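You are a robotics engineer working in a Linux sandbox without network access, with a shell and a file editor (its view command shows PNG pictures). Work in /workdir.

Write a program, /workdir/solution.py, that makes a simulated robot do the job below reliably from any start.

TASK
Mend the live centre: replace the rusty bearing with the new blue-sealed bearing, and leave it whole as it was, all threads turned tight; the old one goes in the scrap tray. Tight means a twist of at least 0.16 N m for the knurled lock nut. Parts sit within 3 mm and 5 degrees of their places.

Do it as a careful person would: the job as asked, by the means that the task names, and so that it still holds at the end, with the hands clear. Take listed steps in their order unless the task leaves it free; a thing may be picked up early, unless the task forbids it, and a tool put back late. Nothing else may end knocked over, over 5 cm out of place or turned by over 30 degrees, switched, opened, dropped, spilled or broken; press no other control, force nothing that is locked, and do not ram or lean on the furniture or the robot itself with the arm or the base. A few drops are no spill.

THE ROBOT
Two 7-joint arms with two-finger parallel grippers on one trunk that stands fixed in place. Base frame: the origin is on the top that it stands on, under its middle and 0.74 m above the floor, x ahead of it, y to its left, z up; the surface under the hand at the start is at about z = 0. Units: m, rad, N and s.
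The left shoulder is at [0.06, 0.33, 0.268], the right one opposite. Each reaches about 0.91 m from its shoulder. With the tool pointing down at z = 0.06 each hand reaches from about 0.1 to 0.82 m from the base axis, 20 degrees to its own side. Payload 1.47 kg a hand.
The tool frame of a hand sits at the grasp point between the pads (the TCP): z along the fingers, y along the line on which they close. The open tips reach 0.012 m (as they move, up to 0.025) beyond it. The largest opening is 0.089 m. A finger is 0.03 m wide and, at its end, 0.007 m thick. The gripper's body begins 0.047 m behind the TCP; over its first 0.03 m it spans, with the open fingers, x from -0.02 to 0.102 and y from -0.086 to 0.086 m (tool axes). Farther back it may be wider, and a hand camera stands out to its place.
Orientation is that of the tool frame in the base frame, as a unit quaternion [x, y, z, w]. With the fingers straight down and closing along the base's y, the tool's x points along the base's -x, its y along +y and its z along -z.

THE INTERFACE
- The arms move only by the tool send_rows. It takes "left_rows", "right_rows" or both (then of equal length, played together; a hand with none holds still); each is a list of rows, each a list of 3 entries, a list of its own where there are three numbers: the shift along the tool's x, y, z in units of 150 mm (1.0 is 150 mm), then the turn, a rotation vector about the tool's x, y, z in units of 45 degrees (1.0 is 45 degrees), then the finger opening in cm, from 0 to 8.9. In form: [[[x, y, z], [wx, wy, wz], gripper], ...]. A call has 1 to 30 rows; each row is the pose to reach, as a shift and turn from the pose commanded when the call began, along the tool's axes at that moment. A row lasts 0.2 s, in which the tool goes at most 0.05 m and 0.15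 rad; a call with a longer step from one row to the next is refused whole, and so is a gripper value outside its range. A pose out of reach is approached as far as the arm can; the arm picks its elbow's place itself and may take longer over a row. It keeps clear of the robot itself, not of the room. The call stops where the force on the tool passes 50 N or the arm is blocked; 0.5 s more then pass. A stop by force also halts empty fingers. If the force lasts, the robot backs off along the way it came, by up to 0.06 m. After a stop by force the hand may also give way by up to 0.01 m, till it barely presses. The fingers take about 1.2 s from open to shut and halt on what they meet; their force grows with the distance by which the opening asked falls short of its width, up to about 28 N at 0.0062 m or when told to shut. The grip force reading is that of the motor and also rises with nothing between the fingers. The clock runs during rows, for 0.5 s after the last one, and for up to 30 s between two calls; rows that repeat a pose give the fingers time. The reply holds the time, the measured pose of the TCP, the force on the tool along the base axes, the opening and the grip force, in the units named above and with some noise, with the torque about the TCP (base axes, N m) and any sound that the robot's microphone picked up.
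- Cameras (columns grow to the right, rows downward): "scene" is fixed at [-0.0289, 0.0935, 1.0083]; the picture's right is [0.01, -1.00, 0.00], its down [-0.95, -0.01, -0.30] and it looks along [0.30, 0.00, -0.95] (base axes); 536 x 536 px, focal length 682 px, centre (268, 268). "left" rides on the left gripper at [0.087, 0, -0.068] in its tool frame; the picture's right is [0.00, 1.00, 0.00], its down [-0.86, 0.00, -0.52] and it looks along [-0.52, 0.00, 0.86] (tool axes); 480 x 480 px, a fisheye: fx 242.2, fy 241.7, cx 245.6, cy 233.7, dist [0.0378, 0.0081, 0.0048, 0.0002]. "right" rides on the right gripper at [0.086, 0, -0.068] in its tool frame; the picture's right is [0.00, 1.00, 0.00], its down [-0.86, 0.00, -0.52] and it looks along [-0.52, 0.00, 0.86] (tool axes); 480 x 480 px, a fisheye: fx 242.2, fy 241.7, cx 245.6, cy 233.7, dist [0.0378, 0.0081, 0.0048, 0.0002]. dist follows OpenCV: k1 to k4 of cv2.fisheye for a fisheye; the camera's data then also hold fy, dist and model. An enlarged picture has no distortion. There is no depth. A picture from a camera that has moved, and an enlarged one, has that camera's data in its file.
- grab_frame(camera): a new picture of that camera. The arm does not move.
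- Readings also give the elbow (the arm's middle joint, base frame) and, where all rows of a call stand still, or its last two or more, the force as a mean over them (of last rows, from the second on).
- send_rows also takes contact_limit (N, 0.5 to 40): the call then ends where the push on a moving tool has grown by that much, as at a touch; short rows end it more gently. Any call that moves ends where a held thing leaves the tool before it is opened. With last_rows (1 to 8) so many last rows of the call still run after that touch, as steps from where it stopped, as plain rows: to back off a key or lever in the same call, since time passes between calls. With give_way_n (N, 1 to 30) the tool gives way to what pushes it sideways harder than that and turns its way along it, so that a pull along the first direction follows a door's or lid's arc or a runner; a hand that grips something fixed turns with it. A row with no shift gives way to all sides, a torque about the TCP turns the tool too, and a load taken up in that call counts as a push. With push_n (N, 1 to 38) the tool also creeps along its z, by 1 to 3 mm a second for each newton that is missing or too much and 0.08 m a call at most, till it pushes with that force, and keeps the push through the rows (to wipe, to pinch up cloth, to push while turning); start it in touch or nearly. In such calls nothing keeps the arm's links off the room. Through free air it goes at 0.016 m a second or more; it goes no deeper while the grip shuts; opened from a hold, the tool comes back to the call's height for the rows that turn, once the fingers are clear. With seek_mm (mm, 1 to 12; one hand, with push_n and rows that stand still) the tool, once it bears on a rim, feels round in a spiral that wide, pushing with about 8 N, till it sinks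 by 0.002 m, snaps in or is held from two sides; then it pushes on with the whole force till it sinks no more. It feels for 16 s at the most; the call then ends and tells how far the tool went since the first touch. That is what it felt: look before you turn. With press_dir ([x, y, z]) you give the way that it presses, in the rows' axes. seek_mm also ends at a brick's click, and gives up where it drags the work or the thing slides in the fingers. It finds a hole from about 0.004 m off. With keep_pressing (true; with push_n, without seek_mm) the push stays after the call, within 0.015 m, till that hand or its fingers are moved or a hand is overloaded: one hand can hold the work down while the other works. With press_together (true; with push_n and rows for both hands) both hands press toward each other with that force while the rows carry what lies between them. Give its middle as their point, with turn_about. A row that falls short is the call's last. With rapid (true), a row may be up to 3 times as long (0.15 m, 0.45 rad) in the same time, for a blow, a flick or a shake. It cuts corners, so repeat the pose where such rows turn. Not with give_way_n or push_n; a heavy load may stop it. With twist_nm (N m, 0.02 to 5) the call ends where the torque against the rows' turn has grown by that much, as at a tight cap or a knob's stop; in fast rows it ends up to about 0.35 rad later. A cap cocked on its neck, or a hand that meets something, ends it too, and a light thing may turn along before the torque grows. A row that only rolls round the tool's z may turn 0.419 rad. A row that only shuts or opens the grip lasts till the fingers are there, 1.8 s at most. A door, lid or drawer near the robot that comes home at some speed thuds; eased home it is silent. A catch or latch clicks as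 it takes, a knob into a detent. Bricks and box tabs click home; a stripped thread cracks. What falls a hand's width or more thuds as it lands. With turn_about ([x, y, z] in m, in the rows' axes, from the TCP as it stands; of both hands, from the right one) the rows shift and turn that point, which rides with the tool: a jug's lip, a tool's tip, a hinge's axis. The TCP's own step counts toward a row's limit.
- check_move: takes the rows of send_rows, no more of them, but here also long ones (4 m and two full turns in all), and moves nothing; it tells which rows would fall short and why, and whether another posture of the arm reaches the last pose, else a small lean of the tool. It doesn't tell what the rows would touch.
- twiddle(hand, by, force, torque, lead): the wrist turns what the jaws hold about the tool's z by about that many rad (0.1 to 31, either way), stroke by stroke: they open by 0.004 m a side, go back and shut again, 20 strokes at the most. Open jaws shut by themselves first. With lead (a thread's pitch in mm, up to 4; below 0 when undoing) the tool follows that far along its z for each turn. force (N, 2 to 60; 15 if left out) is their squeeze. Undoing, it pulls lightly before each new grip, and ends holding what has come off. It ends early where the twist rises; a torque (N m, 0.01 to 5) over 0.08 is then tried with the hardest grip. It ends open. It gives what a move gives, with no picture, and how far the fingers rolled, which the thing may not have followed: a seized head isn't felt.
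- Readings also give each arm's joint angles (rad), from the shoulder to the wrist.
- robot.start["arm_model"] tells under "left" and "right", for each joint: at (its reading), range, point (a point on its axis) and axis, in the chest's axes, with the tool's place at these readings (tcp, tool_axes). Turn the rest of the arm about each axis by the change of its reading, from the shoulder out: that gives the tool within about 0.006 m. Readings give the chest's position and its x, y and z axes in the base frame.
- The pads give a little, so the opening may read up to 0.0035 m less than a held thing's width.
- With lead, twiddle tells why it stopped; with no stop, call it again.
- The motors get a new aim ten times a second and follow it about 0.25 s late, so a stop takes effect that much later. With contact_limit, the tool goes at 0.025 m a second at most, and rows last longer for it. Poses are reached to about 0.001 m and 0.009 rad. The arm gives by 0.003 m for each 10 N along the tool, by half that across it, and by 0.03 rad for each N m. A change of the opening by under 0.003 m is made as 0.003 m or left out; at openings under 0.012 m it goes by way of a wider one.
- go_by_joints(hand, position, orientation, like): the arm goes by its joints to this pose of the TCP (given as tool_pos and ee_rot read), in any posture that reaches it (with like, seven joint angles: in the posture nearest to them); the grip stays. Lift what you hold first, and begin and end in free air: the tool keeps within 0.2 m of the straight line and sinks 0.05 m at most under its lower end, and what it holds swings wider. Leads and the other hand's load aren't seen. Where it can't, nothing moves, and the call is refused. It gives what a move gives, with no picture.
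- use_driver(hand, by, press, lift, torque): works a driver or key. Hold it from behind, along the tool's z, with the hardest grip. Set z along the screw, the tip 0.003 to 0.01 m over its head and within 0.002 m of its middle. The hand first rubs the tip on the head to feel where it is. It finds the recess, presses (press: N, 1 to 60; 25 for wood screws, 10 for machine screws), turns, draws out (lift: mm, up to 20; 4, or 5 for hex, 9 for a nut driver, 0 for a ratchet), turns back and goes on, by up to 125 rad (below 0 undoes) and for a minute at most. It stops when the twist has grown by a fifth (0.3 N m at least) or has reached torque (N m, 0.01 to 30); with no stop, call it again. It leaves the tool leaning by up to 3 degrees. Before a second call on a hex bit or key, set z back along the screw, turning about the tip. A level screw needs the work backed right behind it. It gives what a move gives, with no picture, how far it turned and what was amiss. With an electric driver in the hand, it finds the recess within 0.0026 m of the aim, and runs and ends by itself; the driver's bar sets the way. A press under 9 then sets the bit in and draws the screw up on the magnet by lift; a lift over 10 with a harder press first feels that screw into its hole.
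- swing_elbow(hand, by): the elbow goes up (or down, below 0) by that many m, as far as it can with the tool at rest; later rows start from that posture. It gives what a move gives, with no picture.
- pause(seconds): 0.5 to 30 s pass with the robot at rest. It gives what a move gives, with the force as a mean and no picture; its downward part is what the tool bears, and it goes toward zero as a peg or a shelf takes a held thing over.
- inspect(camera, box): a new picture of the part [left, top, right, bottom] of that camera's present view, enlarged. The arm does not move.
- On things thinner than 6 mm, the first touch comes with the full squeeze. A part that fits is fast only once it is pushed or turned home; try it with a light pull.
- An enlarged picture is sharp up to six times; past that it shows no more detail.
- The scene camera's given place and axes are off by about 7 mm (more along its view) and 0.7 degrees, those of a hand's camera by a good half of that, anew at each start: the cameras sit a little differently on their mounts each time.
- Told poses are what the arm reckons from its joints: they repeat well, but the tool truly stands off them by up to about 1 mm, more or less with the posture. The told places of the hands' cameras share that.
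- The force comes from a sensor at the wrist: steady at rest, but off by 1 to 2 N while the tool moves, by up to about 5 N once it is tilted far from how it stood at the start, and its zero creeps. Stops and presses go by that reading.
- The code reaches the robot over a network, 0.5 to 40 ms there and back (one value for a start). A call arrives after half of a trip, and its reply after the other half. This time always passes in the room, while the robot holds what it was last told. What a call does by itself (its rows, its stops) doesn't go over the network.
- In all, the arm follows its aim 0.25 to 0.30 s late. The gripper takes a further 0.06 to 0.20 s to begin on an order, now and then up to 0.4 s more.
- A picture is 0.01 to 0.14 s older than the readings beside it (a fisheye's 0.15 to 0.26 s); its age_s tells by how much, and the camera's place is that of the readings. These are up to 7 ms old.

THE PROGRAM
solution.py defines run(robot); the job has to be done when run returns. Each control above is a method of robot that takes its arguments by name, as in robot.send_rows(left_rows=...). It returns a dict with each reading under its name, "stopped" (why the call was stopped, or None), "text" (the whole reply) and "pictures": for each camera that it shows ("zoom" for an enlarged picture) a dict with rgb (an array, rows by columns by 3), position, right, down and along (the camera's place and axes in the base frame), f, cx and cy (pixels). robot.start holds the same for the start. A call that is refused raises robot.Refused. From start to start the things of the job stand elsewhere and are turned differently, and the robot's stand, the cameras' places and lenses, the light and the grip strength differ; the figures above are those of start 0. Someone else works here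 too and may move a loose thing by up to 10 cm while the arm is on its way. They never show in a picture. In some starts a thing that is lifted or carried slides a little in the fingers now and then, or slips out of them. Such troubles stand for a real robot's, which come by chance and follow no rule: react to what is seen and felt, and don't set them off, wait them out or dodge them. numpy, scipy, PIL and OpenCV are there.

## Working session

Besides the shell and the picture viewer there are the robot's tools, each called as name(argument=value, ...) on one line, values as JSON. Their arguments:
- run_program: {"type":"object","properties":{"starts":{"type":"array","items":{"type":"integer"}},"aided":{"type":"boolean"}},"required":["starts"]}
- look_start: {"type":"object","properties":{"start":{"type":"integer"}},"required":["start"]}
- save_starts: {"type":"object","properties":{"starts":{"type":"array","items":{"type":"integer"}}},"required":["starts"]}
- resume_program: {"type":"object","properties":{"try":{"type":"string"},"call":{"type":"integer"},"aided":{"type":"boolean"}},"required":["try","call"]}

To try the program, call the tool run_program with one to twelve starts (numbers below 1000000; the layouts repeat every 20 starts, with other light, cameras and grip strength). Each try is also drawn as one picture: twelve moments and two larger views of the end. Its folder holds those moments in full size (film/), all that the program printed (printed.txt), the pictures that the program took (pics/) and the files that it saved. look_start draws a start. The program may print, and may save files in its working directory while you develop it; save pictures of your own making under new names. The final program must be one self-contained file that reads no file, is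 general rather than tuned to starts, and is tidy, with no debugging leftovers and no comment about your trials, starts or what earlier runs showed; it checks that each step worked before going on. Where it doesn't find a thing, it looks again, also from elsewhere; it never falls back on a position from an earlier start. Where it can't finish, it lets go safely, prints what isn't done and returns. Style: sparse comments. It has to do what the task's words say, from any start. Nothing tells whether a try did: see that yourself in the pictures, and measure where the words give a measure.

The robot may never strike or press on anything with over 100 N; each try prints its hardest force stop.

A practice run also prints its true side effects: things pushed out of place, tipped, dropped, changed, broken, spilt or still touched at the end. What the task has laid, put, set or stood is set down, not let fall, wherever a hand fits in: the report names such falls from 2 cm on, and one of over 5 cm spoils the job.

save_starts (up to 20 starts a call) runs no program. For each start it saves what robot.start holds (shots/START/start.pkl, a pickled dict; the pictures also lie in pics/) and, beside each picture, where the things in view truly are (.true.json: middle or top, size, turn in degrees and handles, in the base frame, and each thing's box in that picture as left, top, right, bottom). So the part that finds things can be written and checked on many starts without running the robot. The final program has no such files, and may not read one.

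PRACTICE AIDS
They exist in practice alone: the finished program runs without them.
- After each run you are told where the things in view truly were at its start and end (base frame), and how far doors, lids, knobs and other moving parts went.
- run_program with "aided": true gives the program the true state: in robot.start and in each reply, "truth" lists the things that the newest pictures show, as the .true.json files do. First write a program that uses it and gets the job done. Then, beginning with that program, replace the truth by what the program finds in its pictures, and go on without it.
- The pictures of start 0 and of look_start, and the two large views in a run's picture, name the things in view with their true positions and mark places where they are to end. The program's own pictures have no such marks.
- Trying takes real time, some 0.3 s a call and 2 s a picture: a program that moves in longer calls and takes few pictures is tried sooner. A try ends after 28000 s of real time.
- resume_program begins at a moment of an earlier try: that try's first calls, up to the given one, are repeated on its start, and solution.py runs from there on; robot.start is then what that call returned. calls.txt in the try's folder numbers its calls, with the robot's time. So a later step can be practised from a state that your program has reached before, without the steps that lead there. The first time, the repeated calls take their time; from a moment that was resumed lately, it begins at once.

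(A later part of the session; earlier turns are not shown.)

```bash
cd /workdir && sed -n 545,700p runs/035_start164/log.txt | cut -c1-220; cat dev/dbg.py; cat dev/x5.py; cat dev/x4.py
```

```text
   confirm scrap tray True est [ 0.2593 -0.1409  0.    ] true [0.26, -0.14, 0.014] tilt 0 z [0.0, 0.028] @798 err [-0.7 -0.9  0. ]
      #546 866.6 go_b p=[0.2593, -0.1411, 0.1415] yaw=-180 tilt=0.3 F=[0.2, 0.3, -0.2] Tz=-0.020 w=0.0420  
   hover right [ 0.2593 -0.1409  0.1413] strain 0.00 q [ 0.768 -0.585 -0.007  2.829 -0.009  0.895 -2.374]
   PEEK  rusty bearing true-expected (tool axes, mm) [ -0.3 301.3  79.6] tilt 0 z [0.036, 0.048] @798
      #549 868.0 send3 p=[0.2591, -0.1408, 0.054] yaw=-180 tilt=0.3 F=[0.2, 0.5, -0.5] Tz=-0.020 w=0.0420  
      #550 870.7 send12 p=[0.2594, -0.1408, 0.0292] yaw=-180 tilt=0.3 F=[0.0, 0.4, 1.0] Tz=-0.010 w=0.0420 {'contact_limit': 4} stopped in row 11 (right hand): the force on the tool change
      #551 872.1 send2 p=[0.2594, -0.1408, 0.0291] yaw=-180 tilt=0.3 F=[0.2, 0.4, 0.4] Tz=-0.020 w=0.0560  
      #552 874.2 send8 p=[0.2592, -0.1413, 0.1371] yaw=-180 tilt=0.4 F=[0.2, 0.2, 0.2] Tz=-0.030 w=0.0560  
   score scrap tray ['1.00', '0.64', '0.61']
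   score scrap tray ['1.00', '0.64', '0.61']
   share 0.87
   confirm scrap tray True est [ 0.2595 -0.1407  0.    ] true [0.26, -0.14, 0.014] tilt 0 z [0.0, 0.028] @798 err [-0.5 -0.7  0. ]
>> fit_on blue bearing t=874 #554
>> pick_up blue bearing t=874 #554
      #555 875.9 send1 p=[0.2594, -0.1411, 0.1376] yaw=-180 tilt=0.3 F=[0.1, 0.3, 0.2] Tz=-0.020 w=0.0599  
      REFUSED go_by_joints it found no way there; nothing moved
      #556 877.7 send4 p=[0.2701, -0.0886, 0.1548] yaw=150 tilt=0.6 F=[0.1, 0.3, 0.3] Tz=-0.020 w=0.0599  
      #557 879.0 send4 p=[0.2738, -0.0309, 0.1656] yaw=120 tilt=0.3 F=[0.2, 0.1, 0.3] Tz=-0.020 w=0.0599  
      #558 880.4 send4 p=[0.2672, 0.0292, 0.1691] yaw=90 tilt=0.5 F=[0.0, 0.3, 0.4] Tz=-0.020 w=0.0599  
      #559 881.7 send4 p=[0.2505, 0.091, 0.1652] yaw=60 tilt=0.3 F=[0.2, 0.3, 0.3] Tz=-0.020 w=0.0599  
      #560 883.1 send4 p=[0.2233, 0.1502, 0.155] yaw=30 tilt=0.2 F=[0.1, 0.4, 0.5] Tz=-0.020 w=0.0599  
      #561 884.4 send4 p=[0.1895, 0.2, 0.1395] yaw=3 tilt=0.3 F=[0.4, 0.3, 0.4] Tz=-0.030 w=0.0599  
      #562 889.4 go_b p=[0.2593, -0.1409, 0.1701] yaw=180 tilt=0.3 F=[0.3, 0.3, 0.6] Tz=-0.030 w=0.0599  
      REFUSED go_by_joints it found no way there; nothing moved
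      #563 890.7 send4 p=[0.2692, -0.0891, 0.1883] yaw=150 tilt=0.1 F=[0.3, 0.4, 0.2] Tz=-0.030 w=0.0599  
      #564 892.0 send4 p=[0.2715, -0.0317, 0.1993] yaw=120 tilt=0.4 F=[0.2, 0.1, 0.4] Tz=-0.020 w=0.0599  
      #565 893.4 send4 p=[0.2657, 0.0285, 0.2039] yaw=90 tilt=0.2 F=[-0.1, 0.1, 0.3] Tz=-0.030 w=0.0599  
      #566 894.7 send4 p=[0.2495, 0.0895, 0.1997] yaw=60 tilt=0.4 F=[0.3, 0.2, 0.3] Tz=-0.020 w=0.0599  
      #567 896.1 send4 p=[0.2236, 0.1498, 0.1886] yaw=30 tilt=0.1 F=[0.2, 0.2, 0.2] Tz=-0.020 w=0.0599  
      #568 897.4 send4 p=[0.1906, 0.1979, 0.172] yaw=4 tilt=0.4 F=[-0.1, 0.5, 0.3] Tz=-0.020 w=0.0599  
      REFUSED go_by_joints it found no way there; nothing moved
      #569 898.2 send1 p=[0.1895, 0.1976, 0.166] yaw=4 tilt=0.3 F=[0.1, 0.3, 0.5] Tz=-0.020 w=0.0599  
      #570 898.9 send1 p=[0.1894, 0.1977, 0.1664] yaw=4 tilt=0.3 F=[0.1, 0.3, 0.4] Tz=-0.020 w=0.0599  
      #571 899.6 send1 p=[0.1894, 0.1977, 0.1663] yaw=4 tilt=0.3 F=[0.0, 0.3, 0.3] Tz=-0.030 w=0.0599  
      #572 900.4 send1 p=[0.1894, 0.1977, 0.1663] yaw=4 tilt=0.3 F=[0.1, 0.2, 0.3] Tz=-0.030 w=0.0599  
      REFUSED go_by_joints it found no way there; nothing moved
      #573 901.3 send1 p=[0.1882, 0.1986, 0.1587] yaw=7 tilt=0.6 F=[0.1, 0.2, 0.5] Tz=-0.020 w=0.0599  
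      #574 902.0 send1 p=[0.1864, 0.1996, 0.152] yaw=10 tilt=0.9 F=[-0.1, 0.2, 0.1] Tz=-0.030 w=0.0599  
      #575 902.8 send1 p=[0.1861, 0.2006, 0.149] yaw=12 tilt=0.9 F=[0.2, -0.1, 0.1] Tz=-0.030 w=0.0599  
      #576 903.5 send1 p=[0.1862, 0.2004, 0.1492] yaw=12 tilt=0.9 F=[0.2, 0.2, 0.4] Tz=-0.030 w=0.0599  
      #577 904.2 send1 p=[0.1862, 0.2004, 0.1492] yaw=12 tilt=0.9 F=[0.2, 0.2, 0.3] Tz=-0.030 w=0.0599  
      #578 905.0 send2 p=[0.1862, 0.2004, 0.1492] yaw=12 tilt=0.9 F=[0.1, 0.2, 0.3] Tz=-0.030 w=0.0599  
      REFUSED go_by_joints it found no way there; nothing moved
      #579 905.8 send1 p=[0.1862, 0.2004, 0.1492] yaw=12 tilt=0.9 F=[0.2, 0.2, 0.3] Tz=-0.030 w=0.0599  
      #580 906.6 send2 p=[0.1862, 0.2004, 0.1492] yaw=12 tilt=0.9 F=[0.1, 0.1, 0.3] Tz=-0.030 w=0.0599  
      REFUSED go_by_joints it found no way there; nothing moved
      #581 907.4 send1 p=[0.1862, 0.1994, 0.1439] yaw=10 tilt=1.1 F=[0.3, -0.4, 0.5] Tz=-0.020 w=0.0599  
      #582 908.1 send1 p=[0.1864, 0.2001, 0.1392] yaw=8 tilt=1.2 F=[0.3, 0.3, 0.3] Tz=-0.030 w=0.0599  
      #583 908.9 send1 p=[0.1871, 0.2002, 0.138] yaw=6 tilt=1.3 F=[0.5, 0.2, 0.4] Tz=-0.030 w=0.0599  
      #584 909.6 send1 p=[0.1869, 0.2002, 0.1376] yaw=6 tilt=1.3 F=[0.3, 0.1, 0.3] Tz=-0.030 w=0.0599  
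      #585 910.4 send1 p=[0.1869, 0.2002, 0.1377] yaw=6 tilt=1.3 F=[0.3, 0.1, 0.2] Tz=-0.030 w=0.0599  
      #586 911.1 send1 p=[0.1869, 0.2002, 0.1377] yaw=6 tilt=1.3 F=[0.3, 0.2, 0.3] Tz=-0.030 w=0.0599  
      REFUSED go_by_joints it found no way there; nothing moved
      #587 911.9 send1 p=[0.1873, 0.1995, 0.1387] yaw=7 tilt=1.6 F=[0.1, 0.4, 0.3] Tz=-0.030 w=0.0599  
      #588 912.6 send1 p=[0.187, 0.1983, 0.1423] yaw=8 tilt=1.5 F=[0.2, 0.2, 0.2] Tz=-0.030 w=0.0599  
      #589 913.4 send1 p=[0.1874, 0.1981, 0.1464] yaw=9 tilt=1.8 F=[0.1, 0.5, 0.1] Tz=-0.030 w=0.0599  
      #590 914.1 send1 p=[0.1878, 0.1989, 0.1531] yaw=10 tilt=1.6 F=[0.1, 0.1, 0.1] Tz=-0.030 w=0.0599  
      #591 914.8 send1 p=[0.1874, 0.1989, 0.1605] yaw=11 tilt=1.3 F=[0.1, 0.3, 0.5] Tz=-0.030 w=0.0599  
      #592 915.6 send1 p=[0.1862, 0.2003, 0.1659] yaw=11 tilt=1.1 F=[0.3, 0.4, 0.4] Tz=-0.030 w=0.0599  
      REFUSED go_by_joints it found no way there; nothing moved
      #593 916.3 send1 p=[0.1871, 0.1995, 0.1593] yaw=10 tilt=1.4 F=[0.2, 0.2, 0.3] Tz=-0.020 w=0.0599  
      #594 917.1 send1 p=[0.1874, 0.2, 0.1591] yaw=9 tilt=1.4 F=[0.1, 0.2, 0.6] Tz=-0.030 w=0.0599  
      #595 917.8 send1 p=[0.1875, 0.1999, 0.1592] yaw=9 tilt=1.3 F=[0.2, 0.3, 0.5] Tz=-0.030 w=0.0599  
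      #596 918.6 send1 p=[0.1875, 0.1999, 0.1592] yaw=9 tilt=1.3 F=[0.2, 0.3, 0.6] Tz=-0.030 w=0.0599  
      #597 919.3 send1 p=[0.1875, 0.1999, 0.1592] yaw=9 tilt=1.3 F=[0.2, 0.4, 0.5] Tz=-0.030 w=0.0599  
      #598 920.0 send2 p=[0.1875, 0.1999, 0.1592] yaw=9 tilt=1.3 F=[0.2, 0.3, 0.5] Tz=-0.030 w=0.0599  
      REFUSED go_by_joints it found no way there; nothing moved
      #599 920.8 send1 p=[0.1875, 0.1999, 0.1592] yaw=9 tilt=1.3 F=[0.1, 0.2, 0.6] Tz=-0.030 w=0.0599  
      #600 921.5 send1 p=[0.1875, 0.1999, 0.1592] yaw=9 tilt=1.3 F=[0.2, 0.3, 0.6] Tz=-0.030 w=0.0599  
      #601 922.3 send1 p=[0.1875, 0.1999, 0.1592] yaw=9 tilt=1.4 F=[0.2, 0.2, 0.5] Tz=-0.030 w=0.0599  
      #602 923.0 send1 p=[0.1875, 0.1999, 0.1592] yaw=9 tilt=1.3 F=[0.1, 0.4, 0.5] Tz=-0.030 w=0.0599  
      REFUSED go_by_joints it found no way there; nothing moved
      #603 923.9 send2 p=[0.1875, 0.1999, 0.1592] yaw=9 tilt=1.4 F=[0.3, 0.2, 0.5] Tz=-0.030 w=0.0599  
      #604 924.6 send3 p=[0.1875, 0.1999, 0.1592] yaw=9 tilt=1.3 F=[0.2, 0.3, 0.6] Tz=-0.030 w=0.0599  
      REFUSED go_by_joints it found no way there; nothing moved
      #605 925.5 send1 p=[0.1875, 0.1999, 0.1592] yaw=9 tilt=1.3 F=[0.2, 0.3, 0.4] Tz=-0.020 w=0.0599  
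      #606 926.2 send2 p=[0.1875, 0.1999, 0.1592] yaw=9 tilt=1.3 F=[0.2, 0.3, 0.5] Tz=-0.030 w=0.0599  
      REFUSED go_by_joints it found no way there; nothing moved
      #607 927.0 send1 p=[0.1883, 0.199, 0.1574] yaw=9 tilt=1.4 F=[0.1, 0.1, 0.4] Tz=-0.030 w=0.0599  
      #608 927.7 send1 p=[0.1886, 0.1986, 0.1573] yaw=9 tilt=2.0 F=[-0.1, 0.3, 0.4] Tz=-0.030 w=0.0599  
      #609 928.5 send1 p=[0.1887, 0.1983, 0.1584] yaw=9 tilt=2.0 F=[0.1, 0.2, 0.5] Tz=-0.030 w=0.0599  
      #610 929.2 send1 p=[0.1887, 0.1983, 0.1602] yaw=9 tilt=2.0 F=[0.3, 0.2, 0.5] Tz=-0.030 w=0.0599  
      #611 929.9 send1 p=[0.1888, 0.1995, 0.1644] yaw=9 tilt=2.0 F=[0.0, 0.4, -0.1] Tz=-0.030 w=0.0599  
      #612 930.7 send1 p=[0.1883, 0.1999, 0.17] yaw=9 tilt=1.3 F=[0.1, 0.1, 0.2] Tz=-0.030 w=0.0599  
      REFUSED go_by_joints it found no way there; nothing moved
      #613 931.4 send1 p=[0.1883, 0.1998, 0.1697] yaw=9 tilt=1.4 F=[0.1, 0.1, 0.2] Tz=-0.030 w=0.0599  
      #614 932.2 send2 p=[0.1883, 0.1998, 0.1697] yaw=9 tilt=1.4 F=[0.1, 0.2, 0.3] Tz=-0.030 w=0.0599  
      REFUSED go_by_joints it found no way there; nothing moved
      #615 933.0 send3 p=[0.1883, 0.1998, 0.1697] yaw=9 tilt=1.4 F=[0.1, 0.1, 0.2] Tz=-0.030 w=0.0599  
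      REFUSED go_by_joints it found no way there; nothing moved
      #616 933.7 send3 p=[0.1883, 0.1998, 0.1697] yaw=9 tilt=1.4 F=[0.0, 0.1, 0.1] Tz=-0.030 w=0.0599  
      REFUSED go_by_joints it found no way there; nothing moved
      #617 934.6 send1 p=[0.1874, 0.2, 0.1613] yaw=15 tilt=1.4 F=[0.0, 0.2, 0.4] Tz=-0.040 w=0.0599  
      #618 935.4 send1 p=[0.1873, 0.1998, 0.1613] yaw=15 tilt=1.4 F=[0.2, 0.3, 0.3] Tz=-0.030 w=0.0599  
      #619 936.1 send2 p=[0.1873, 0.1999, 0.1613] yaw=15 tilt=1.4 F=[0.1, 0.2, 0.4] Tz=-0.030 w=0.0599  
Trying again: the hand cannot get there.
>> recover blue bearing t=936 #619
      #620 937.8 send1 p=[0.1873, 0.1999, 0.1603] yaw=15 tilt=1.4 F=[0.1, 0.3, 0.2] Tz=-0.030 w=0.0241  
      #621 939.3 go_b p=[0.2604, 0.1597, 0.1503] yaw=-23 tilt=0.2 F=[0.4, 0.2, 0.2] Tz=-0.030 w=0.0241  
   hover right [0.2601 0.1596 0.1495] strain 0.00 q [ 1.152  0.274  0.033  1.925 -0.01   0.939  1.585]
      #623 945.4 send28 p=[0.2602, 0.1592, 0.0666] yaw=-22 tilt=0.1 F=[0.2, 0.2, 0.4] Tz=-0.040 w=0.0241 {'contact_limit': 5} 
      #624 947.2 send6 p=[0.26, 0.1597, 0.1491] yaw=-22 tilt=0.2 F=[0.3, 0.1, 0.1] Tz=-0.030 w=0.0241  
   felt blue bearing False -6.4 mm over its seat
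>> hunt blue bearing t=947 #624
      #625 948.9 go_b p=[0.2353, 0.1189, 0.3001] yaw=-60 tilt=0.3 F=[0.3, 0.3, 0.3] Tz=-0.030 w=0.0241  
      #628 951.2 go_b p=[0.2859, 0.2057, 0.2999] yaw=-0 tilt=0.4 F=[0.2, 0.2, 0.5] Tz=-0.030 w=0.0241  
   SQUEEZE 23.8 cost 25.4 [0.2856 0.2054 0.3   ] [0.1356 0.1188 0.3   ] None
      #631 952.5 go_b p=[0.2859, 0.2055, 0.3297] yaw=-0 tilt=0.1 F=[0.3, 0.5, 0.5] Tz=-0.030 w=0.0241  
      #632 957.7 go_b p=[0.1354, 0.1186, 0.3296] yaw=-120 tilt=0.2 F=[0.4, 0.3, 0.4] Tz=-0.030 w=0.0241  
      #633 958.6 go_b p=[0.1363, 0.1189, 0.3001] yaw=-120 tilt=0.2 F=[0.1, 0.2, 0.2] Tz=-0.030 w=0.0241  
   search blue bearing 3 views 0.55 1.0s [('0.96', ([0.1876, 0.2074, 0.006 ]), ([0., 0., 1.])), ('0.38', ([0.2956, 0.1114, 0.035 ]), ([-0.38,  0.92,  0.  ])), ('0.34', ([0.2936, 0.2074, 0.035 ]), ([0.71, 0.71, 0.  ])), (
   search blue bearing 3 views 0.18 0.5s [('1.00', ([0.1856, 0.2054, 0.006 ]), ([0., 0., 1.])), ('0.36', ([0.2936, 0.1094, 0.035 ]), ([-0.38,  0.92,  0.  ])), ('0.34', ([0.2416, 0.1054, 0.035 ]), ([0.38, 0.92, 0.  ])), (
      #636 961.5 go_b p=[0.1487, 0.1416, 0.2199] yaw=-120 tilt=0.1 F=[-0.1, 0.1, 0.2] Tz=-0.030 w=0.0241  
   SQUEEZE 33.4 cost 35.7 [0.149  0.1421 0.22  ] [0.2588 0.2054 0.22  ] None
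      #639 963.0 go_b p=[0.1494, 0.1422, 0.3297] yaw=-120 tilt=0.3 F=[0.2, 0.2, 0.2] Tz=-0.020 w=0.0241  
      REFUSED go_by_joints it found no way there; nothing moved
      #640 964.5 send5 p=[0.1676, 0.155, 0.3319] yaw=-160 tilt=0.7 F=[0.1, -0.1, 0.3] Tz=-0.030 w=0.0241  
      #641 966.1 send5 p=[0.1854, 0.167, 0.3339] yaw=160 tilt=1.0 F=[0.2, 0.5, 0.4] Tz=-0.030 w=0.0241  
      #642 966.8 send5 p=[0.1864, 0.1675, 0.3341] yaw=158 tilt=0.9 F=[0.3, 0.2, 0.4] Tz=-0.030 w=0.0241  
      #643 969.1 go_b p=[0.1487, 0.1419, 0.4206] yaw=-120 tilt=0.3 F=[0.0, 0.3, 0.2] Tz=-0.030 w=0.0241  
      #644 974.3 go_b p=[0.2591, 0.2055, 0.4196] yaw=0 tilt=0.2 F=[0.1, 0.3, 0.2] Tz=-0.030 w=0.0241  
      #645 976.0 go_b p=[0.2581, 0.2054, 0.2198] yaw=-0 tilt=0.2 F=[0.1, 0.3, 0.4] Tz=-0.030 w=0.0241  
      #648 978.3 go_b p=[0.2219, 0.1423, 0.2204] yaw=-60 tilt=0.3 F=[0.3, 0.2, 0.4] Tz=-0.030 w=0.0241  
   search blue bearing 3 views 0.021840329667841555 0.2s [('1.00', ([0.1863, 0.2061, 0.006 ]), ([0., 0., 1.])), ('0.24', ([0.2073, 0.1836, 0.006 ]), ([0., 0., 1.]))]
      #651 980.5 go_b p=[0.1824, 0.0528, 0.3304] yaw=-91 tilt=0.2 F=[0.4, 0.3, 0.1] Tz=-0.020 w=0.0241  
      #654 983.0 go_b p=[0.3178, 0.1268, 0.3299] yaw=-32 tilt=0.1 F=[0.1, 0.2, 0.6] Tz=-0.030 w=0.0241  
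   SQUEEZE 33.6 cost 35.8 [0.317  0.1264 0.33  ] [0.0518 0.1327 0.33  ] None
      #657 984.6 go_b p=[0.3169, 0.1265, 0.4197] yaw=-32 tilt=0.1 F=[0.5, 0.3, 0.5] Tz=-0.020 w=0.0241  
      #658 989.5 go_b p=[0.0519, 0.1325, 0.4198] yaw=-151 tilt=0.2 F=[0.5, 0.1, 0.4] Tz=-0.030 w=0.0241  
      #659 990.6 go_b p=[0.052, 0.132, 0.3295] yaw=-151 tilt=0.2 F=[0.1, 0.0, -0.3] Tz=-0.020 w=0.0241  
   search blue bearing 6 views 0.021840329667841555 0.5s [('1.00', ([0.1864, 0.2056, 0.006 ]), ([0., 0., 1.])), ('0.24', ([0.2079, 0.1843, 0.021 ]), ([0.92, 0.38, 0.  ]))]
   examine blue bearing True [0.1856 0.2054 0.006 ] est [0.1864 0.2056 0.    ] true [0.187, 0.207, 0.006] tilt 0 z [0.0, 0.012] @798 err [-0.6 -1.4  0. ] [0. 0. 1.]
The hunt ends: blue bearing at [0.186 0.206 0.006] tilt 0 true ([0.187, 0.207, 0.006], 0)
>> fit_on blue bearing t=991 #661
>> pick_up blue bearing t=991 #661
      #662 992.7 send1 p=[0.052, 0.1322, 0.3299] yaw=-151 tilt=0.1 F=[0.0, 0.3, 0.1] Tz=-0.020 w=0.0599  
      #663 994.6 go_b p=[0.052, 0.1325, 0.4202] yaw=-151 tilt=0.2 F=[0.2, 0.2, 0.4] Tz=-0.020 w=0.0599  
      #664 996.5 go_b p=[0.2072, 0.1565, 0.42] yaw=112 tilt=31.6 F=[-0.6, -0.4, 0.7] Tz=-0.090 w=0.0599  
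      #665 998.0 go_b p=[0.208, 0.1557, 0.1414] yaw=112 tilt=31.6 F=[-0.5, -0.4, 0.7] Tz=-0.090 w=0.0599  
   hover right [0.2069 0.1562 0.1415] strain 0.00 q [ 1.147  0.075  0.059  2.346  0.908  0.469 -1.531]
   score blue bearing ['1.00', '0.29', '0.25']
   score blue bearing ['1.00', '0.25', '0.25']
   share 0.55
   confirm blue bearing True est [0.1851 0.2064 0.    ] true [0.187, 0.207, 0.006] tilt 0 z [0.0, 0.012] @798 err [-1.9 -0.6  0. ]
      REFUSED go_by_joints it found no way there; nothing moved
      #669 1000.0 send3 p=[0.193, 0.1723, 0.1433] yaw=92 tilt=28.6 F=[-0.7, -0.4, 0.5] Tz=-0.090 w=0.0599  
      #670 1001.1 send3 p=[0.1825, 0.1849, 0.1431] yaw=75 tilt=24.5 F=[-0.5, -0.3, 0.6] Tz=-0.070 w=0.0599  
      #671 1002.3 send3 p=[0.176, 0.1927, 0.1413] yaw=58 tilt=19.6 F=[-0.1, -0.3, 0.5] Tz=-0.050 w=0.0599  
      #672 1003.4 send3 p=[0.1756, 0.1985, 0.1392] yaw=41 tilt=13.7 F=[-0.1, 0.0, 0.5] Tz=-0.030 w=0.0599  
      #673 1004.5 send3 p=[0.1809, 0.2023, 0.1382] yaw=21 tilt=7.4 F=[0.0, -0.1, 0.4] Tz=-0.040 w=0.0599  
      #674 1005.7 send3 p=[0.1884, 0.2059, 0.1368] yaw=5 tilt=1.7 F=[0.0, 0.5, 0.1] Tz=-0.030 w=0.0599  
      #675 1009.3 go_b p=[0.2063, 0.1559, 0.1698] yaw=112 tilt=31.5 F=[-0.9, -0.5, 0.7] Tz=-0.110 w=0.0599  
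      REFUSED go_by_joints it found no way there; nothing moved
      #676 1010.4 send3 p=[0.1916, 0.1721, 0.1718] yaw=93 tilt=28.0 F=[-0.4, -0.3, 0.9] Tz=-0.060 w=0.0599  
      #677 1011.6 send3 p=[0.1818, 0.1844, 0.1714] yaw=75 tilt=23.6 F=[-0.3, -0.2, 0.6] Tz=-0.050 w=0.0599  
      #678 1012.7 send3 p=[0.1779, 0.1904, 0.1713] yaw=63 tilt=20.1 F=[-0.3, -0.1, 0.7] Tz=-0.050 w=0.0599  


# ======== DEBUG TAIL
import functools, pickle, traceback
np.set_printoptions(precision=4, suppress=True, linewidth=200)
TRUE = {}
_print, _LOG = print, []
def print(*a):
    s = ' '.join(str(x) for x in a).replace('array', '').replace('np.float64', '')
    if not _LOG: _LOG.append(open('log.txt', 'w'))
    _LOG[0].write(s + '\n'); _LOG[0].flush()
    if s.startswith(('Trying', 'Giving', 'The ', 'FAIL')): _print(s[:150])
JOB = []
VERBOSE = 1
SAVE = 0
_T0 = time.time()
def _key(name):
    if 'valve' in name: return name
    for k in ('cone', 'blue', 'rusty', 'spacer', 'nut', 'tray', 'leaflet'):
        if k in name: return k
    return 'red' if 'bearing' in name else name
def _absorb(reply):
    for t in reply.get('truth', []) or []:
        if 'centre' in t: TRUE[_key(t['name'])] = dict(t, clock=JOB[0].link.readings['clock'] if JOB else 0)
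_call = Link.__call__
def _logged(self, control, **a):
    if time.time() - _T0 > 5400: raise SystemExit('real time')
    try: r = _call(self, control, **a)
    except self.robot.Refused as e:
        self.calls_left += 1
        print('      REFUSED', control, e); raise
    _absorb(r)
    if SAVE and control in ('grab_frame', 'inspect'):
        pickle.dump(dict(pictures=r['pictures'], truth=r.get('truth'), pose=JOB[0].arm.pose(), mount=JOB[0].arm.mount, things=[(t.base, t.frame) for t in JOB[0].things],
                         stack=[JOB[0].things.index(t) for t in JOB[0].stack]), open('shot_%d.pkl' % (1500 - self.calls_left), 'wb'))
    n = 1500 - self.calls_left
    if control in ('send_rows', 'go_by_joints') and (VERBOSE or r['stopped']):
        h = a.get('hand') or ('left' if 'left_rows' in a else 'right')
        R = Rotation.from_quat(r[h + '_ee_rot']).as_matrix()
        print('      #%d %.1f %s%s p=%s yaw=%.0f tilt=%.1f F=%s Tz=%.3f w=%.4f %s %s' % (n, r['clock'], control[:4], len(a.get(h + '_rows', [])) or '', r[h + '_tool_pos'],
              np.degrees(np.arctan2(R[1, 0], R[0, 0])), np.degrees(np.arccos(min(1, -R[2, 2]))), r[h + '_wrist_force'], r[h + '_ft_torque'][2], r[h + '_grip_width'],
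              {k: v for k, v in a.items() if k in ('contact_limit', 'twist_nm', 'push_n', 'seek_mm')} or '', (r['stopped'] or '')[:60]))
    if control == 'check_move' and 'every row is in reach' not in r['text']: print('      CHECK', r['text'][:300])
    for line in r['text'].split('\n'):
        if any(w in line.lower() for w in ('sound', 'heard', 'thud', 'crack', 'click', 'microphone')): print('      SOUND', line)
    return r
Link.__call__ = _logged
def _cmp(thing):
    t = TRUE.get(_key(thing.name))
    if t is None or thing.base is None: return ''
    return 'est %s true %s tilt %s z %s @%.0f err %s' % (thing.base, t['centre'], t['tilt'], t['foot_top_z'], t['clock'], np.round((thing.solid()[0] - t['centre']) * 1000, 1))
def _wrap(cls, name, after=None):
    f = getattr(cls, name)
    @functools.wraps(f)
    def g(self, *a, **k):
        th = a[0] if a and isinstance(a[0], (Part, Box)) else None
        if after is None: print('>>', name, th.name if th else '', 't=%.0f' % JOB[0].link.readings['clock'], '#%d' % (1500 - JOB[0].link.calls_left))
        r = f(self, *a, **k)
        if after: after(self, r, th, a)
        return r
    setattr(cls, name, g)
_init = Job.__init__
def _newinit(self, robot):
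    _init(self, robot); JOB[:] = [self]; _absorb(robot.start)
Job.__init__ = _newinit
for _n in ('pull_off', 'pick_up', 'park', 'scrap', 'fit_on', 'unscrew', 'screw_on', 'recover', 'centre', 'hunt', 'put_by'): _wrap(Job, _n)
_wrap(Job, 'spot', lambda s, r, th, a: a[3] > 0.03 and print('   spot', th.name, r, _cmp(th)))
_wrap(Job, 'confirm', lambda s, r, th, a: print('   confirm', th.name, r, _cmp(th)))
_wrap(Job, 'examine', lambda s, r, th, a: print('   examine', th.name, r, a[1], _cmp(th), th.frame[:, 2] if r else ''))
_search = search
def search(views, thing, others, middle, reach, step, votes=1, fallen=False):
    t0 = time.time(); r = _search(views, thing, others, middle, reach, step, votes, fallen)
    if fallen:
        print('   search', thing.name, len(views), 'views', reach, '%.1fs' % (time.time() - t0), [('%.2f' % s, b + thing.height / 2 * f[:, 2], f[:, 2].round(2)) for s, b, f in r])
        pickle.dump(dict(views=[(v.picture, v.tool, v.bench) for v in views], mount=JOB[0].arm.mount, thing=JOB[0].things.index(thing), things=[(t.base, t.frame) for t in JOB[0].things],
                         args=(middle, reach, step, votes, fallen), truth=TRUE.get(_key(thing.name))), open('search_%d.pkl' % (1500 - JOB[0].link.calls_left), 'wb'))
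    elif reach < 0.03: print('   score', thing.name, ['%.2f' % s for s, b, f in r])
    return r
_fit = fit
def fit(*a):
    r = _fit(*a); print('   share %.2f' % r[1]); return r
def _cal(s, r, th, a):
    print('   calibrated', s.arm.name, r, s.arm.mount, _cmp(s.cone), 'walls', [(w.round(2), round(o - w @ s.plate.base, 2)) for w, o in s.room.walls])
    s.room.gap(np.zeros((1, 3)))
    h = ((s.room.field < 0) * np.arange(1, s.room.free.shape[2] + 1)).max(2)
    cv2.imwrite('room.png', cv2.resize(cv2.applyColorMap((h[::-1, ::-1] * 9).astype(np.uint8), cv2.COLORMAP_JET), None, fx=4, fy=4, interpolation=0))
_wrap(Job, 'calibrate', _cal)
_wrap(Pilot, 'hover', lambda s, r, th, a: print('   hover', s.arm.name, s.arm.pos, 'strain %.2f' % s.cost(a[0][r], a[1][r], a[3], s.things), 'q', s.arm.read('joint angles')))

_wrap(Job, 'fit_mount', lambda s, r, th, a: print('   mount', r, s.arm.mount, s.plate.base))
_wrap(Job, 'feel_for', lambda s, r, th, a: print('   felt', th.name, r, '%.1f mm over its seat' % (1000 * (th.base[2] - th.seat))))
def save_state(j):
    a = j.arm
    d = dict(things=[(t.base, t.frame) for t in j.things], stack=[j.things.index(t) for t in j.stack], arm=a.name,
             arms=[(b.mount, b.pos, b.rot, b.opening, b.held and j.things.index(b.held), b.grip) for b in j.arms],
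             v2=1, free=np.packbits(j.room.free), walls=j.room.walls, mid=j.room.cells[0, 0, 0] + 0.6, model=j.link.readings['arm_model'], left=j.link.calls_left, centred=j.centred,
             readings={k: v for k, v in j.link.readings.items() if k != 'pictures'})
    pickle.dump(d, open('state_%d.pkl' % (1500 - j.link.calls_left), 'wb'))
def load_state(robot, f):
    d = pickle.load(open(f, 'rb'))
    class Shim:
        start = dict(d['readings'], **robot.start)
        def __getattr__(s, k): return getattr(robot, k)
    j = Job(Shim()); j.link.calls_left = d['left']
    for t, (b, fr) in zip(j.things, d['things']): t.base, t.frame = b, fr
    j.stack = [j.things[k] for k in d['stack']]
    for b, (m, p, r, o, h, g) in zip(j.arms, d['arms']): b.mount, b.pos, b.rot, b.opening, b.held, b.grip = m, p, r, o, h and j.things[h], g and (g[0], g[1][:, 2] if g[1].ndim == 2 else g[1])
    j.arm, idle = sorted(j.arms, key=lambda b: b.name != d['arm'])
    j.room = Room(d['mid'], j.arms); j.room.free = np.unpackbits(d['free'])[:j.room.free.size].reshape(j.room.free.shape) > 0; j.room.walls = [(w, o - 0.08 * (not d.get('v2'))) for w, o in d['walls']]
    j.pilot = Pilot(j.arm, idle, j.room, j.things); j.zooms = []; j.centred = d.get('centred', False)
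    return j
def peek(j, tag=''):
    j.arm.look(); a = j.arm
    if a.held:
        pos, rot = a.pose(); t = TRUE.get(_key(a.held.name))
        mid = pos + rot @ (a.grip[0] + a.grip[1] * a.held.height / 2)
        print('   PEEK', tag, a.held.name, 'true-expected (tool axes, mm)', np.round(rot.T @ (t['centre'] - mid) * 1000, 1), 'tilt', t['tilt'], 'z', t['foot_top_z'], '@%.0f' % t['clock'])
_travel = Pilot.travel
def _newtravel(self, pos, rot):
    r = self.routes(pos, rot)[0]
    if not r[1] < 3: print('   SQUEEZE %.1f cost %.1f' % (r[1], r[0]), self.arm.pos, pos, self.arm.held and self.arm.held.name)
    return _travel(self, pos, rot)
Pilot.travel = _newtravel
_fetch = Job.fetch
def _newfetch(self, part):
    save_state(self); _fetch(self, part); save_state(self)
Job.fetch = _newfetch
_hover = Pilot.hover
def _newhover(self, *a, **k):
    r = _hover(self, *a, **k)
    if self.arm.held and 'truth' in self.arm.link.readings: peek(JOB[0])
    return r
Pilot.hover = _newhover

# ======== practice only: lets parts fall on the way, to exercise the recovery
import os
_rng = np.random.default_rng(int.from_bytes(os.urandom(4), 'little'))
_ARMED, _COUNT = [False], {}
_fetch2 = Job.fetch
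def _armfetch(self, part):
    _fetch2(self, part)
    _COUNT[part] = _COUNT.get(part, 0)
    _ARMED[0] = _rng.random() < PDROP.get(_key(part.name), 0.5) and _COUNT[part] < 2
Job.fetch = _armfetch
_swing = Arm.swing
def _dropswing(self, pos, rot):
    far = np.linalg.norm((pos - self.pos)[:2])
    if self.held and _ARMED[0] and far > 0.03:
        _ARMED[0] = False; _COUNT[self.held] += 1
        count = int(np.linalg.norm(pos - self.pos) / 0.025) + 1
        way = Rotation.from_matrix(rot @ self.rot.T).as_rotvec()
        way *= min(1, 0.12 * count / (np.linalg.norm(way) + 1e-9)) * _rng.uniform()
        k = _rng.integers(count + 1)
        poses = [(self.pos + min(1, (i + 1) / count) * (pos - self.pos), turn(min(1, (i + 1) / count) * way) @ self.rot, 0.0 if i < k else 2 * self.held.radius + 0.003) for i in range(min(k + 2, 30))]
        print('The test lets the', self.held.name, 'fall at', k, 'of', count, poses[-1][0].round(3))
        self.follow(poses)
        self.still(3, 0.0)
    return _swing(self, pos, rot)
Arm.swing = _dropswing
_hunt2 = Job.hunt
def _saidhunt(self, thing):
    _hunt2(self, thing)
    t = TRUE.get(_key(thing.name))
    print('The hunt ends: %s at %s tilt %.0f true %s' % (thing.name, thing.solid()[0].round(3), np.degrees(np.arccos(min(1, thing.frame[2, 2]))), t and (t['centre'], t['tilt'])))
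Job.hunt = _saidhunt
_htp = Job.hover_to_pick
def _cramped(self, part):
    place, roomy = _htp(self, part)
    return place, roomy and (part.sided or not CRAMP)
Job.hover_to_pick = _cramped
def run(robot):
    j = load_state(robot, '/workdir/runs/%s/state_%d.pkl' % (RUN, K))
    steps = list(j.steps())[FIRST:LAST]
    try:
        while steps:
            steps[0][1](); steps.pop(0)
        print('The steps are done.')
    except (Trouble, Mishap, robot.Refused) as trouble:
        print(f'Giving up: {trouble}.')
    j.withdraw()
```

```bash
cd /workdir && sed -n 700,760p runs/035_start164/log.txt | cut -c1-220; ls runs/035_start164 | head -50; sed -n 555,570p runs/035_start164/calls.txt | cut -c1-400; cat dev/t22.py
```

```text
      #678 1012.7 send3 p=[0.1779, 0.1904, 0.1713] yaw=63 tilt=20.1 F=[-0.3, -0.1, 0.7] Tz=-0.050 w=0.0599  
      #679 1013.5 send4 p=[0.1778, 0.1903, 0.1713] yaw=63 tilt=20.1 F=[-0.3, 0.0, 0.8] Tz=-0.040 w=0.0599  
      REFUSED go_by_joints it found no way there; nothing moved
      #680 1014.4 send1 p=[0.1778, 0.1903, 0.1713] yaw=63 tilt=20.1 F=[-0.3, 0.0, 0.7] Tz=-0.040 w=0.0599  
      #681 1015.1 send2 p=[0.1778, 0.1903, 0.1713] yaw=63 tilt=20.1 F=[-0.4, -0.1, 0.7] Tz=-0.050 w=0.0599  
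      REFUSED go_by_joints it found no way there; nothing moved
      #682 1015.9 send1 p=[0.1777, 0.1902, 0.1712] yaw=62 tilt=20.0 F=[-0.1, -0.1, 0.6] Tz=-0.040 w=0.0599  
      #683 1016.7 send2 p=[0.1778, 0.1902, 0.1712] yaw=62 tilt=20.0 F=[-0.2, -0.1, 0.6] Tz=-0.040 w=0.0599  
      #684 1017.4 send2 p=[0.1778, 0.1902, 0.1712] yaw=62 tilt=20.0 F=[-0.2, -0.1, 0.6] Tz=-0.040 w=0.0599  
      REFUSED go_by_joints it found no way there; nothing moved
      #685 1018.2 send2 p=[0.1778, 0.1902, 0.1712] yaw=62 tilt=20.0 F=[-0.2, -0.1, 0.7] Tz=-0.040 w=0.0599  
      REFUSED go_by_joints it found no way there; nothing moved
      #686 1019.0 send2 p=[0.1778, 0.1902, 0.1712] yaw=62 tilt=20.0 F=[-0.3, 0.0, 0.6] Tz=-0.040 w=0.0599  
      #687 1022.6 go_b p=[0.19, 0.194, 0.1397] yaw=-67 tilt=11.6 F=[-0.1, -0.1, 0.3] Tz=-0.030 w=0.0599  
   hover right [0.1901 0.1943 0.1398] strain 0.00 q [1.292 0.234 0.    2.065 0.197 0.693 2.321]
      #689 1023.5 send2 p=[0.1861, 0.2057, 0.0819] yaw=-68 tilt=11.6 F=[-0.1, 0.0, 0.5] Tz=-0.030 w=0.0599  
      #690 1027.8 send19 p=[0.1825, 0.2141, 0.0371] yaw=-68 tilt=11.6 F=[0.5, 0.4, 1.9] Tz=-0.010 w=0.0605 {'contact_limit': 5} stopped in row 19 (right hand): the force on the tool change
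Trying again: the fingers met something on the way to the blue bearing.
>> recover blue bearing t=1028 #690
      #691 1029.9 send8 p=[0.191, 0.1924, 0.1494] yaw=-68 tilt=11.5 F=[-0.2, 0.0, 0.5] Tz=-0.040 w=0.0599  
      #692 1031.5 send1 p=[0.1909, 0.1924, 0.1492] yaw=-68 tilt=11.5 F=[0.0, -0.2, 0.3] Tz=-0.030 w=0.0241  
      #693 1032.5 go_b p=[0.2604, 0.1601, 0.1492] yaw=-68 tilt=0.2 F=[0.1, 0.0, 0.4] Tz=-0.030 w=0.0241  
   hover right [0.2601 0.1596 0.1495] strain 0.00 q [ 1.173  0.283  0.01   1.916 -0.003  0.948  2.363]
      #695 1038.7 send28 p=[0.2603, 0.1599, 0.0671] yaw=-68 tilt=0.2 F=[0.4, 0.3, 0.1] Tz=-0.020 w=0.0241 {'contact_limit': 5} 
      #696 1040.5 send6 p=[0.26, 0.1598, 0.1496] yaw=-68 tilt=0.0 F=[0.3, 0.2, 0.2] Tz=-0.030 w=0.0241  
   felt blue bearing False -5.9 mm over its seat
>> hunt blue bearing t=1040 #696
      #697 1041.7 go_b p=[0.2351, 0.1198, 0.3007] yaw=-60 tilt=0.1 F=[0.3, 0.3, 0.1] Tz=-0.020 w=0.0241  
      #700 1044.0 go_b p=[0.2855, 0.2067, 0.3003] yaw=0 tilt=0.3 F=[0.0, 0.1, 0.3] Tz=-0.020 w=0.0241  
   SQUEEZE 24.8 cost 26.5 [0.2851 0.2064 0.3   ] [0.1351 0.1198 0.3   ] None
      #703 1045.3 go_b p=[0.285, 0.2063, 0.3297] yaw=0 tilt=0.3 F=[0.4, 0.3, 0.5] Tz=-0.020 w=0.0241  
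      #704 1050.5 go_b p=[0.135, 0.1198, 0.3303] yaw=-120 tilt=0.0 F=[0.2, 0.5, 0.3] Tz=-0.020 w=0.0241  
      #705 1051.4 go_b p=[0.135, 0.1201, 0.3004] yaw=-120 tilt=0.1 F=[0.4, 0.2, 0.4] Tz=-0.020 w=0.0241  
   search blue bearing 3 views 0.55 0.9s [('1.00', ([0.1271, 0.1924, 0.006 ]), ([0., 0., 1.])), ('0.40', ([0.2951, 0.1124, 0.035 ]), ([-0.38,  0.92,  0.  ])), ('0.35', ([0.2871, 0.2124, 0.035 ]), ([0.38, 0.92, 0.  ])), (
   search blue bearing 3 views 0.18 0.5s [('1.00', ([0.1251, 0.1924, 0.006 ]), ([0., 0., 1.])), ('0.37', ([0.2291, 0.1104, 0.035 ]), ([0.71, 0.71, 0.  ])), ('0.37', ([0.2931, 0.1104, 0.035 ]), ([-0.71,  0.71,  0.  ])), (
      #708 1054.5 go_b p=[0.0883, 0.129, 0.2196] yaw=-120 tilt=0.1 F=[0.1, 0.2, 0.2] Tz=-0.020 w=0.0241  
   SQUEEZE 66.2 cost 71.2 [0.0885 0.129  0.22  ] [0.1982 0.1924 0.22  ] None
      #711 1056.3 go_b p=[0.0889, 0.1288, 0.4203] yaw=-120 tilt=0.1 F=[0.1, 0.2, 0.4] Tz=-0.020 w=0.0241  
      #712 1061.5 go_b p=[0.199, 0.1919, 0.4194] yaw=0 tilt=0.2 F=[0.3, 0.2, 0.2] Tz=-0.020 w=0.0241  
      #713 1063.1 go_b p=[0.1978, 0.1923, 0.2201] yaw=0 tilt=0.2 F=[0.0, 0.1, 0.3] Tz=-0.020 w=0.0241  
      #716 1065.5 go_b p=[0.1618, 0.1296, 0.2199] yaw=-60 tilt=0.2 F=[0.4, 0.2, 0.1] Tz=-0.020 w=0.0241  
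   search blue bearing 3 views 0.021840329667841555 0.1s [('1.00', ([0.1259, 0.1928, 0.006 ]), ([0., 0., 1.])), ('0.21', ([0.146 , 0.1705, 0.021 ]), ([0.92, 0.38, 0.  ]))]
      #719 1066.9 go_b p=[0.162, 0.1294, 0.2502] yaw=-60 tilt=0.3 F=[0.0, 0.3, 0.0] Tz=-0.020 w=0.0241  
      #720 1068.3 go_b p=[0.1223, 0.0401, 0.3299] yaw=-91 tilt=0.1 F=[0.0, 0.3, 0.3] Tz=-0.020 w=0.0241  
      #723 1070.9 go_b p=[0.2579, 0.1134, 0.3307] yaw=-31 tilt=0.2 F=[0.0, 0.3, 0.5] Tz=-0.020 w=0.0241  
      #726 1073.1 go_b p=[0.2601, 0.2661, 0.3301] yaw=29 tilt=0.2 F=[0.2, 0.4, 0.0] Tz=-0.020 w=0.0241  
   SQUEEZE 509.9 cost 660.5 [0.2603 0.2663 0.33  ] [-0.0085  0.1194  0.33  ] None
   search blue bearing 6 views 0.021840329667841555 0.3s [('1.00', ([0.1266, 0.1928, 0.006 ]), ([0., 0., 1.]))]
   examine blue bearing True [0.1251 0.1924 0.006 ] est [0.1266 0.1928 0.    ] true [0.187, 0.207, 0.006] tilt 0 z [0.0, 0.012] @798 err [-60.4 -14.2   0. ] [0. 0. 1.]
The hunt ends: blue bearing at [0.127 0.193 0.006] tilt 0 true ([0.187, 0.207, 0.006], 0)
>> fit_on blue bearing t=1073 #728
>> pick_up blue bearing t=1073 #728
      #729 1075.1 send1 p=[0.2601, 0.2662, 0.33] yaw=29 tilt=0.2 F=[0.4, 0.5, 0.1] Tz=-0.020 w=0.0599  
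      #730 1076.9 go_b p=[0.1858, 0.2172, 0.1412] yaw=23 tilt=31.7 F=[-0.4, 0.7, 0.9] Tz=0.040 w=0.0599  
   hover right [0.1862 0.2174 0.1415] strain 0.00 q [1.161 0.721 0.033 1.279 0.361 1.552 0.71 ]
   score blue bearing ['1.00', '0.21']
   score blue bearing ['1.00', '0.23']
   share 0.52
   confirm blue bearing True est [0.1255 0.1934 0.    ] true [0.187, 0.207, 0.006] tilt 0 z [0.0, 0.012] @798 err [-61.5 -13.6   0. ]
      #734 1078.7 go_b p=[0.1697, 0.2113, 0.1408] yaw=22 tilt=22.9 F=[-0.2, 0.6, 0.2] Tz=0.030 w=0.0599  
   hover right [0.1695 0.2116 0.1412] strain 0.00 q [1.239 0.565 0.012 1.508 0.3   1.347 0.752]
calls.txt
film
film.png
log.txt
pics
printed.txt
room.png
search_131.pkl
search_148.pkl
search_180.pkl
search_197.pkl
search_286.pkl
search_303.pkl
search_348.pkl
search_357.pkl
search_369.pkl
search_434.pkl
search_454.pkl
search_499.pkl
search_514.pkl
search_63.pkl
search_635.pkl
search_650.pkl
search_661.pkl
search_707.pkl
search_718.pkl
search_728.pkl
search_74.pkl
search_763.pkl
search_778.pkl
search_813.pkl
search_828.pkl
search_86.pkl
solution.py
state_101.pkl
state_1031.pkl
state_1044.pkl
state_148.pkl
state_197.pkl
state_204.pkl
state_211.pkl
state_265.pkl
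state_27.pkl
state_303.pkl
state_314.pkl
state_321.pkl
state_327.pkl
state_33.pkl
state_369.pkl
state_380.pkl
555 875.9 s send_rows
556 877.7 s send_rows
557 879.0 s send_rows
558 880.4 s send_rows
559 881.7 s send_rows
560 883.1 s send_rows
561 884.4 s send_rows
562 889.4 s go_by_joints
563 890.7 s send_rows
564 892.0 s send_rows
565 893.4 s send_rows
566 894.7 s send_rows
567 896.1 s send_rows
568 897.4 s send_rows
569 898.2 s send_rows
570 898.9 s send_rows
import sys,os
sys.path.insert(0,'/workdir'); os.chdir('/tmp')
exec(open('/workdir/dev/clean.py').read()+open('/workdir/dev/dbg.py').read())
print=_print
class R:
    start={}
    Refused=Exception
j=load_state(R(),'/workdir/runs/%s/state_%s.pkl'%tuple(sys.argv[1:3]))
arm=j.arm; pilot=j.pilot
print('at',arm.pos,arm.read('joint angles'),arm.held and arm.held.name,[ (t.name,t.base) for t in j.things]); print('walls',j.room.walls)
def blame(joints,opening,spare=()):
    middles,radii=arm.spheres(joints,opening)
    things=[t for t in j.things if t.base is not None and t not in (arm.held,*spare)]
    obs={'other':pilot.other.gap(middles),**{t.name:t.gap(middles) for t in things},**{'solid%d'%k:distance(middles,s) for k,s in enumerate(j.room.solids)},
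         **{'wall%d'%k:o-middles@w for k,(w,o) in enumerate(j.room.walls)}}
    room=j.room.gap(middles); obs['cells']=np.where(room<np.min([v for k,v in obs.items() if k[:4] in('soli','wall')],0)-1e-9,room,9)
    out=[]
    for k,v in obs.items():
        for s in np.nonzero(v-radii<0.01)[0]: out.append('%s:s%d:%.0f'%(k,s,1000*(v[s]-radii[s])))
    return ' '.join(out)+' effort %.1f'%arm.effort(joints)
def hover(self, places, rots, lift, opening, extra=0.0, spare=()):
    behind = places + lift * way_back(rots)
    joints = arm.posture(behind, rots)
    a,b=self.cost(places, rots, opening, spare), self.strain(joints, opening, spare)
    cost = a+b + extra
    cost = cost + 0.1 * np.nan_to_num(abs(joints - arm.read('joint angles')).max(-1))
    ex=extra+0*cost
    for k in np.argsort(cost)[:int(sys.argv[4]) if len(sys.argv)>4 else 6]:
        print('%.2f (%.1f %.1f %.1f)'%(cost[k],a[k],b[k],ex[k]),places[k],'pitch %.2f'%np.arcsin(rots[k][2,0]),joints[k].round(2),'|',blame(arm.posture(places[k],rots[k]),opening,spare))
    k=np.argmin(cost); pos,rot=behind[k],rots[k]
    for height in (0, 0.17, 0.2, 0.25, 0.33, 0.42):
        stops = [(np.append(at[:2], height), axes) for at, axes in ((arm.pos, arm.rot), (pos, rot)) if at[2] < height - 0.01] + [(pos, rot)]
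        js = [arm.read('joint angles'), *[arm.posture(*stop) for stop in stops]]
        path = np.concatenate([np.linspace(*leg, 30) for leg in zip(js, js[1:])])
        strain = self.strain(path, arm.opening)
        print(height,'max %.2f mean %.2f'%(strain.max(),strain.mean()),np.argmax(strain),blame(path[np.argmax(strain)],arm.opening))
    sys.exit()
Pilot.hover=hover
exec(sys.argv[3])
```

```bash
cd /workdir && for f in runs/0[23]*_start*/log.txt; do n=$(grep -c REFUSED $f); [ "$n" -gt 0 ] && echo "$f $n"; done; grep -h "CHECK" runs/03*_start*/log.txt | cut -c1-330 | head -20
```

```text
runs/023_start61/log.txt 5
runs/023_start65/log.txt 3
runs/023_start68/log.txt 1
runs/023_start74/log.txt 115
runs/024_start84/log.txt 2
runs/024_start85/log.txt 3
runs/024_start94/log.txt 13
runs/026_start101/log.txt 3
runs/026_start104/log.txt 36
runs/026_start154/log.txt 1
runs/031_start121/log.txt 7
runs/031_start174/log.txt 76
runs/032_start174/log.txt 35
runs/033_start125/log.txt 1
runs/033_start132/log.txt 2
runs/033_start141/log.txt 10
runs/033_start144/log.txt 9
runs/033_start148/log.txt 89
runs/033_start194/log.txt 23
runs/034_start161/log.txt 1
runs/034_start214/log.txt 200
runs/035_start145/log.txt 3
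runs/035_start152/log.txt 6
runs/035_start164/log.txt 27
runs/035_start214/log.txt 158
      CHECK right hand would fall short: row 6 (row 6: the arm would meet the other arm; short by 0.025 m and 0.07 rad; no clear posture reaches the last pose from here; it does with the tool turned by [0.192, 0.471, 0.105] rad about the base axes)
      CHECK right hand would fall short: row 6 (row 6: the arm would meet the other arm; short by 0.028 m and 0.07 rad; no clear posture reaches the last pose from here; it does with the tool turned by [0.244, 0.07, 0.0] rad about the base axes)
      CHECK right hand would fall short: row 3, 4, 5, 6 (row 3: the arm would meet the other arm; short by 0.007 m and 0.122 rad; no clear posture reaches the last pose from here; it does with the tool turned by [0.14, 0.227, 0.0] rad about the base axes)
      CHECK right hand would fall short: row 3, 4, 5, 6 (row 3: the arm would meet the other arm; short by 0.007 m and 0.122 rad; no clear posture reaches the last pose from here; it does with the tool turned by [0.14, 0.227, 0.0] rad about the base axes)
      CHECK right hand would fall short: row 3, 4, 5, 6 (row 3: the arm would meet the other arm; short by 0.007 m and 0.122 rad; no clear posture reaches the last pose from here; it does with the tool turned by [0.14, 0.227, 0.0] rad about the base axes)
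      CHECK right hand would fall short: row 3, 4, 5, 6 (row 3: the arm would meet the other arm; short by 0.022 m and 0.489 rad; another posture of the arm reaches the last pose)
      CHECK right hand would fall short: row 2, 3, 4, 5, 6 (row 2: the arm would meet the other arm; short by 0.025 m and 0.087 rad; another posture of the arm reaches the last pose)
      CHECK right hand would fall short: row 2, 3, 4, 5, 6 (row 2: the arm would meet the other arm; short by 0.009 m and 0.0 rad; no clear posture reaches the last pose from here; it does with the tool turned by [0.244, 0.105, 0.0] rad about the base axes)
      CHECK right hand would fall short: row 1, 2, 3, 4, 5, 6 (row 1: the arm would meet the other arm; short by 0.007 m and 0.0 rad; no clear posture reaches the last pose from here; it does with the tool turned by [0.244, 0.105, 0.0] rad about the base axes)
      CHECK right hand would fall short: row 2, 3, 4, 5, 6 (row 2: the arm would meet the other arm; short by 0.009 m and 0.0 rad; no clear posture reaches the last pose from here; it does with the tool turned by [0.244, 0.105, 0.0] rad about the base axes)
      CHECK right hand would fall short: row 2, 3, 4, 5, 6 (row 2: the arm would meet the other arm; short by 0.009 m and 0.0 rad; no clear posture reaches the last pose from here; it does with the tool turned by [0.244, 0.105, 0.0] rad about the base axes)
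      CHECK right hand would fall short: row 2, 3, 4, 5, 6 (row 2: the arm would meet the other arm; short by 0.009 m and 0.0 rad; no clear posture reaches the last pose from here; it does with the tool turned by [0.244, 0.105, 0.0] rad about the base axes)
      CHECK right hand would fall short: row 2, 3, 4, 5, 6 (row 2: the arm would meet the other arm; short by 0.009 m and 0.0 rad; no clear posture reaches the last pose from here; it does with the tool turned by [0.244, 0.105, 0.0] rad about the base axes)
      CHECK right hand would fall short: row 2, 3, 4, 5, 6 (row 2: the arm would meet the other arm; short by 0.009 m and 0.0 rad; no clear posture reaches the last pose from here; it does with the tool turned by [0.244, 0.105, 0.0] rad about the base axes)
      CHECK right hand would fall short: row 2, 3, 4, 5, 6 (row 2: the arm would meet the other arm; short by 0.009 m and 0.0 rad; no clear posture reaches the last pose from here; it does with the tool turned by [0.244, 0.105, 0.0] rad about the base axes)
      CHECK right hand would fall short: row 2, 3, 4, 5, 6 (row 2: the arm would meet the other arm; short by 0.009 m and 0.0 rad; no clear posture reaches the last pose from here; it does with the tool turned by [0.244, 0.105, 0.0] rad about the base axes)
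      CHECK right hand would fall short: row 1, 2, 3, 4, 5, 6 (row 1: the arm would meet the other arm; short by 0.004 m and 0.0 rad; no clear posture reaches the last pose from here; it does with the tool turned by [0.244, 0.105, 0.0] rad about the base axes)
      CHECK right hand would fall short: row 1, 2, 3, 4, 5, 6 (row 1: the arm would meet the other arm; short by 0.004 m and 0.0 rad; no clear posture reaches the last pose from here; it does with the tool turned by [0.244, 0.105, 0.0] rad about the base axes)
      CHECK right hand would fall short: row 3, 4, 5, 6 (row 3: the arm would meet the other arm; short by 0.005 m and 0.0 rad; no clear posture reaches the last pose from here; it does with the tool turned by [0.244, 0.105, 0.0] rad about the base axes)
      CHECK right hand would fall short: row 1, 2, 3, 4, 5, 6 (row 1: the arm would meet the other arm; short by 0.004 m and 0.0 rad; no clear posture reaches the last pose from here; it does with the tool turned by [0.244, 0.105, 0.0] rad about the base axes)
```

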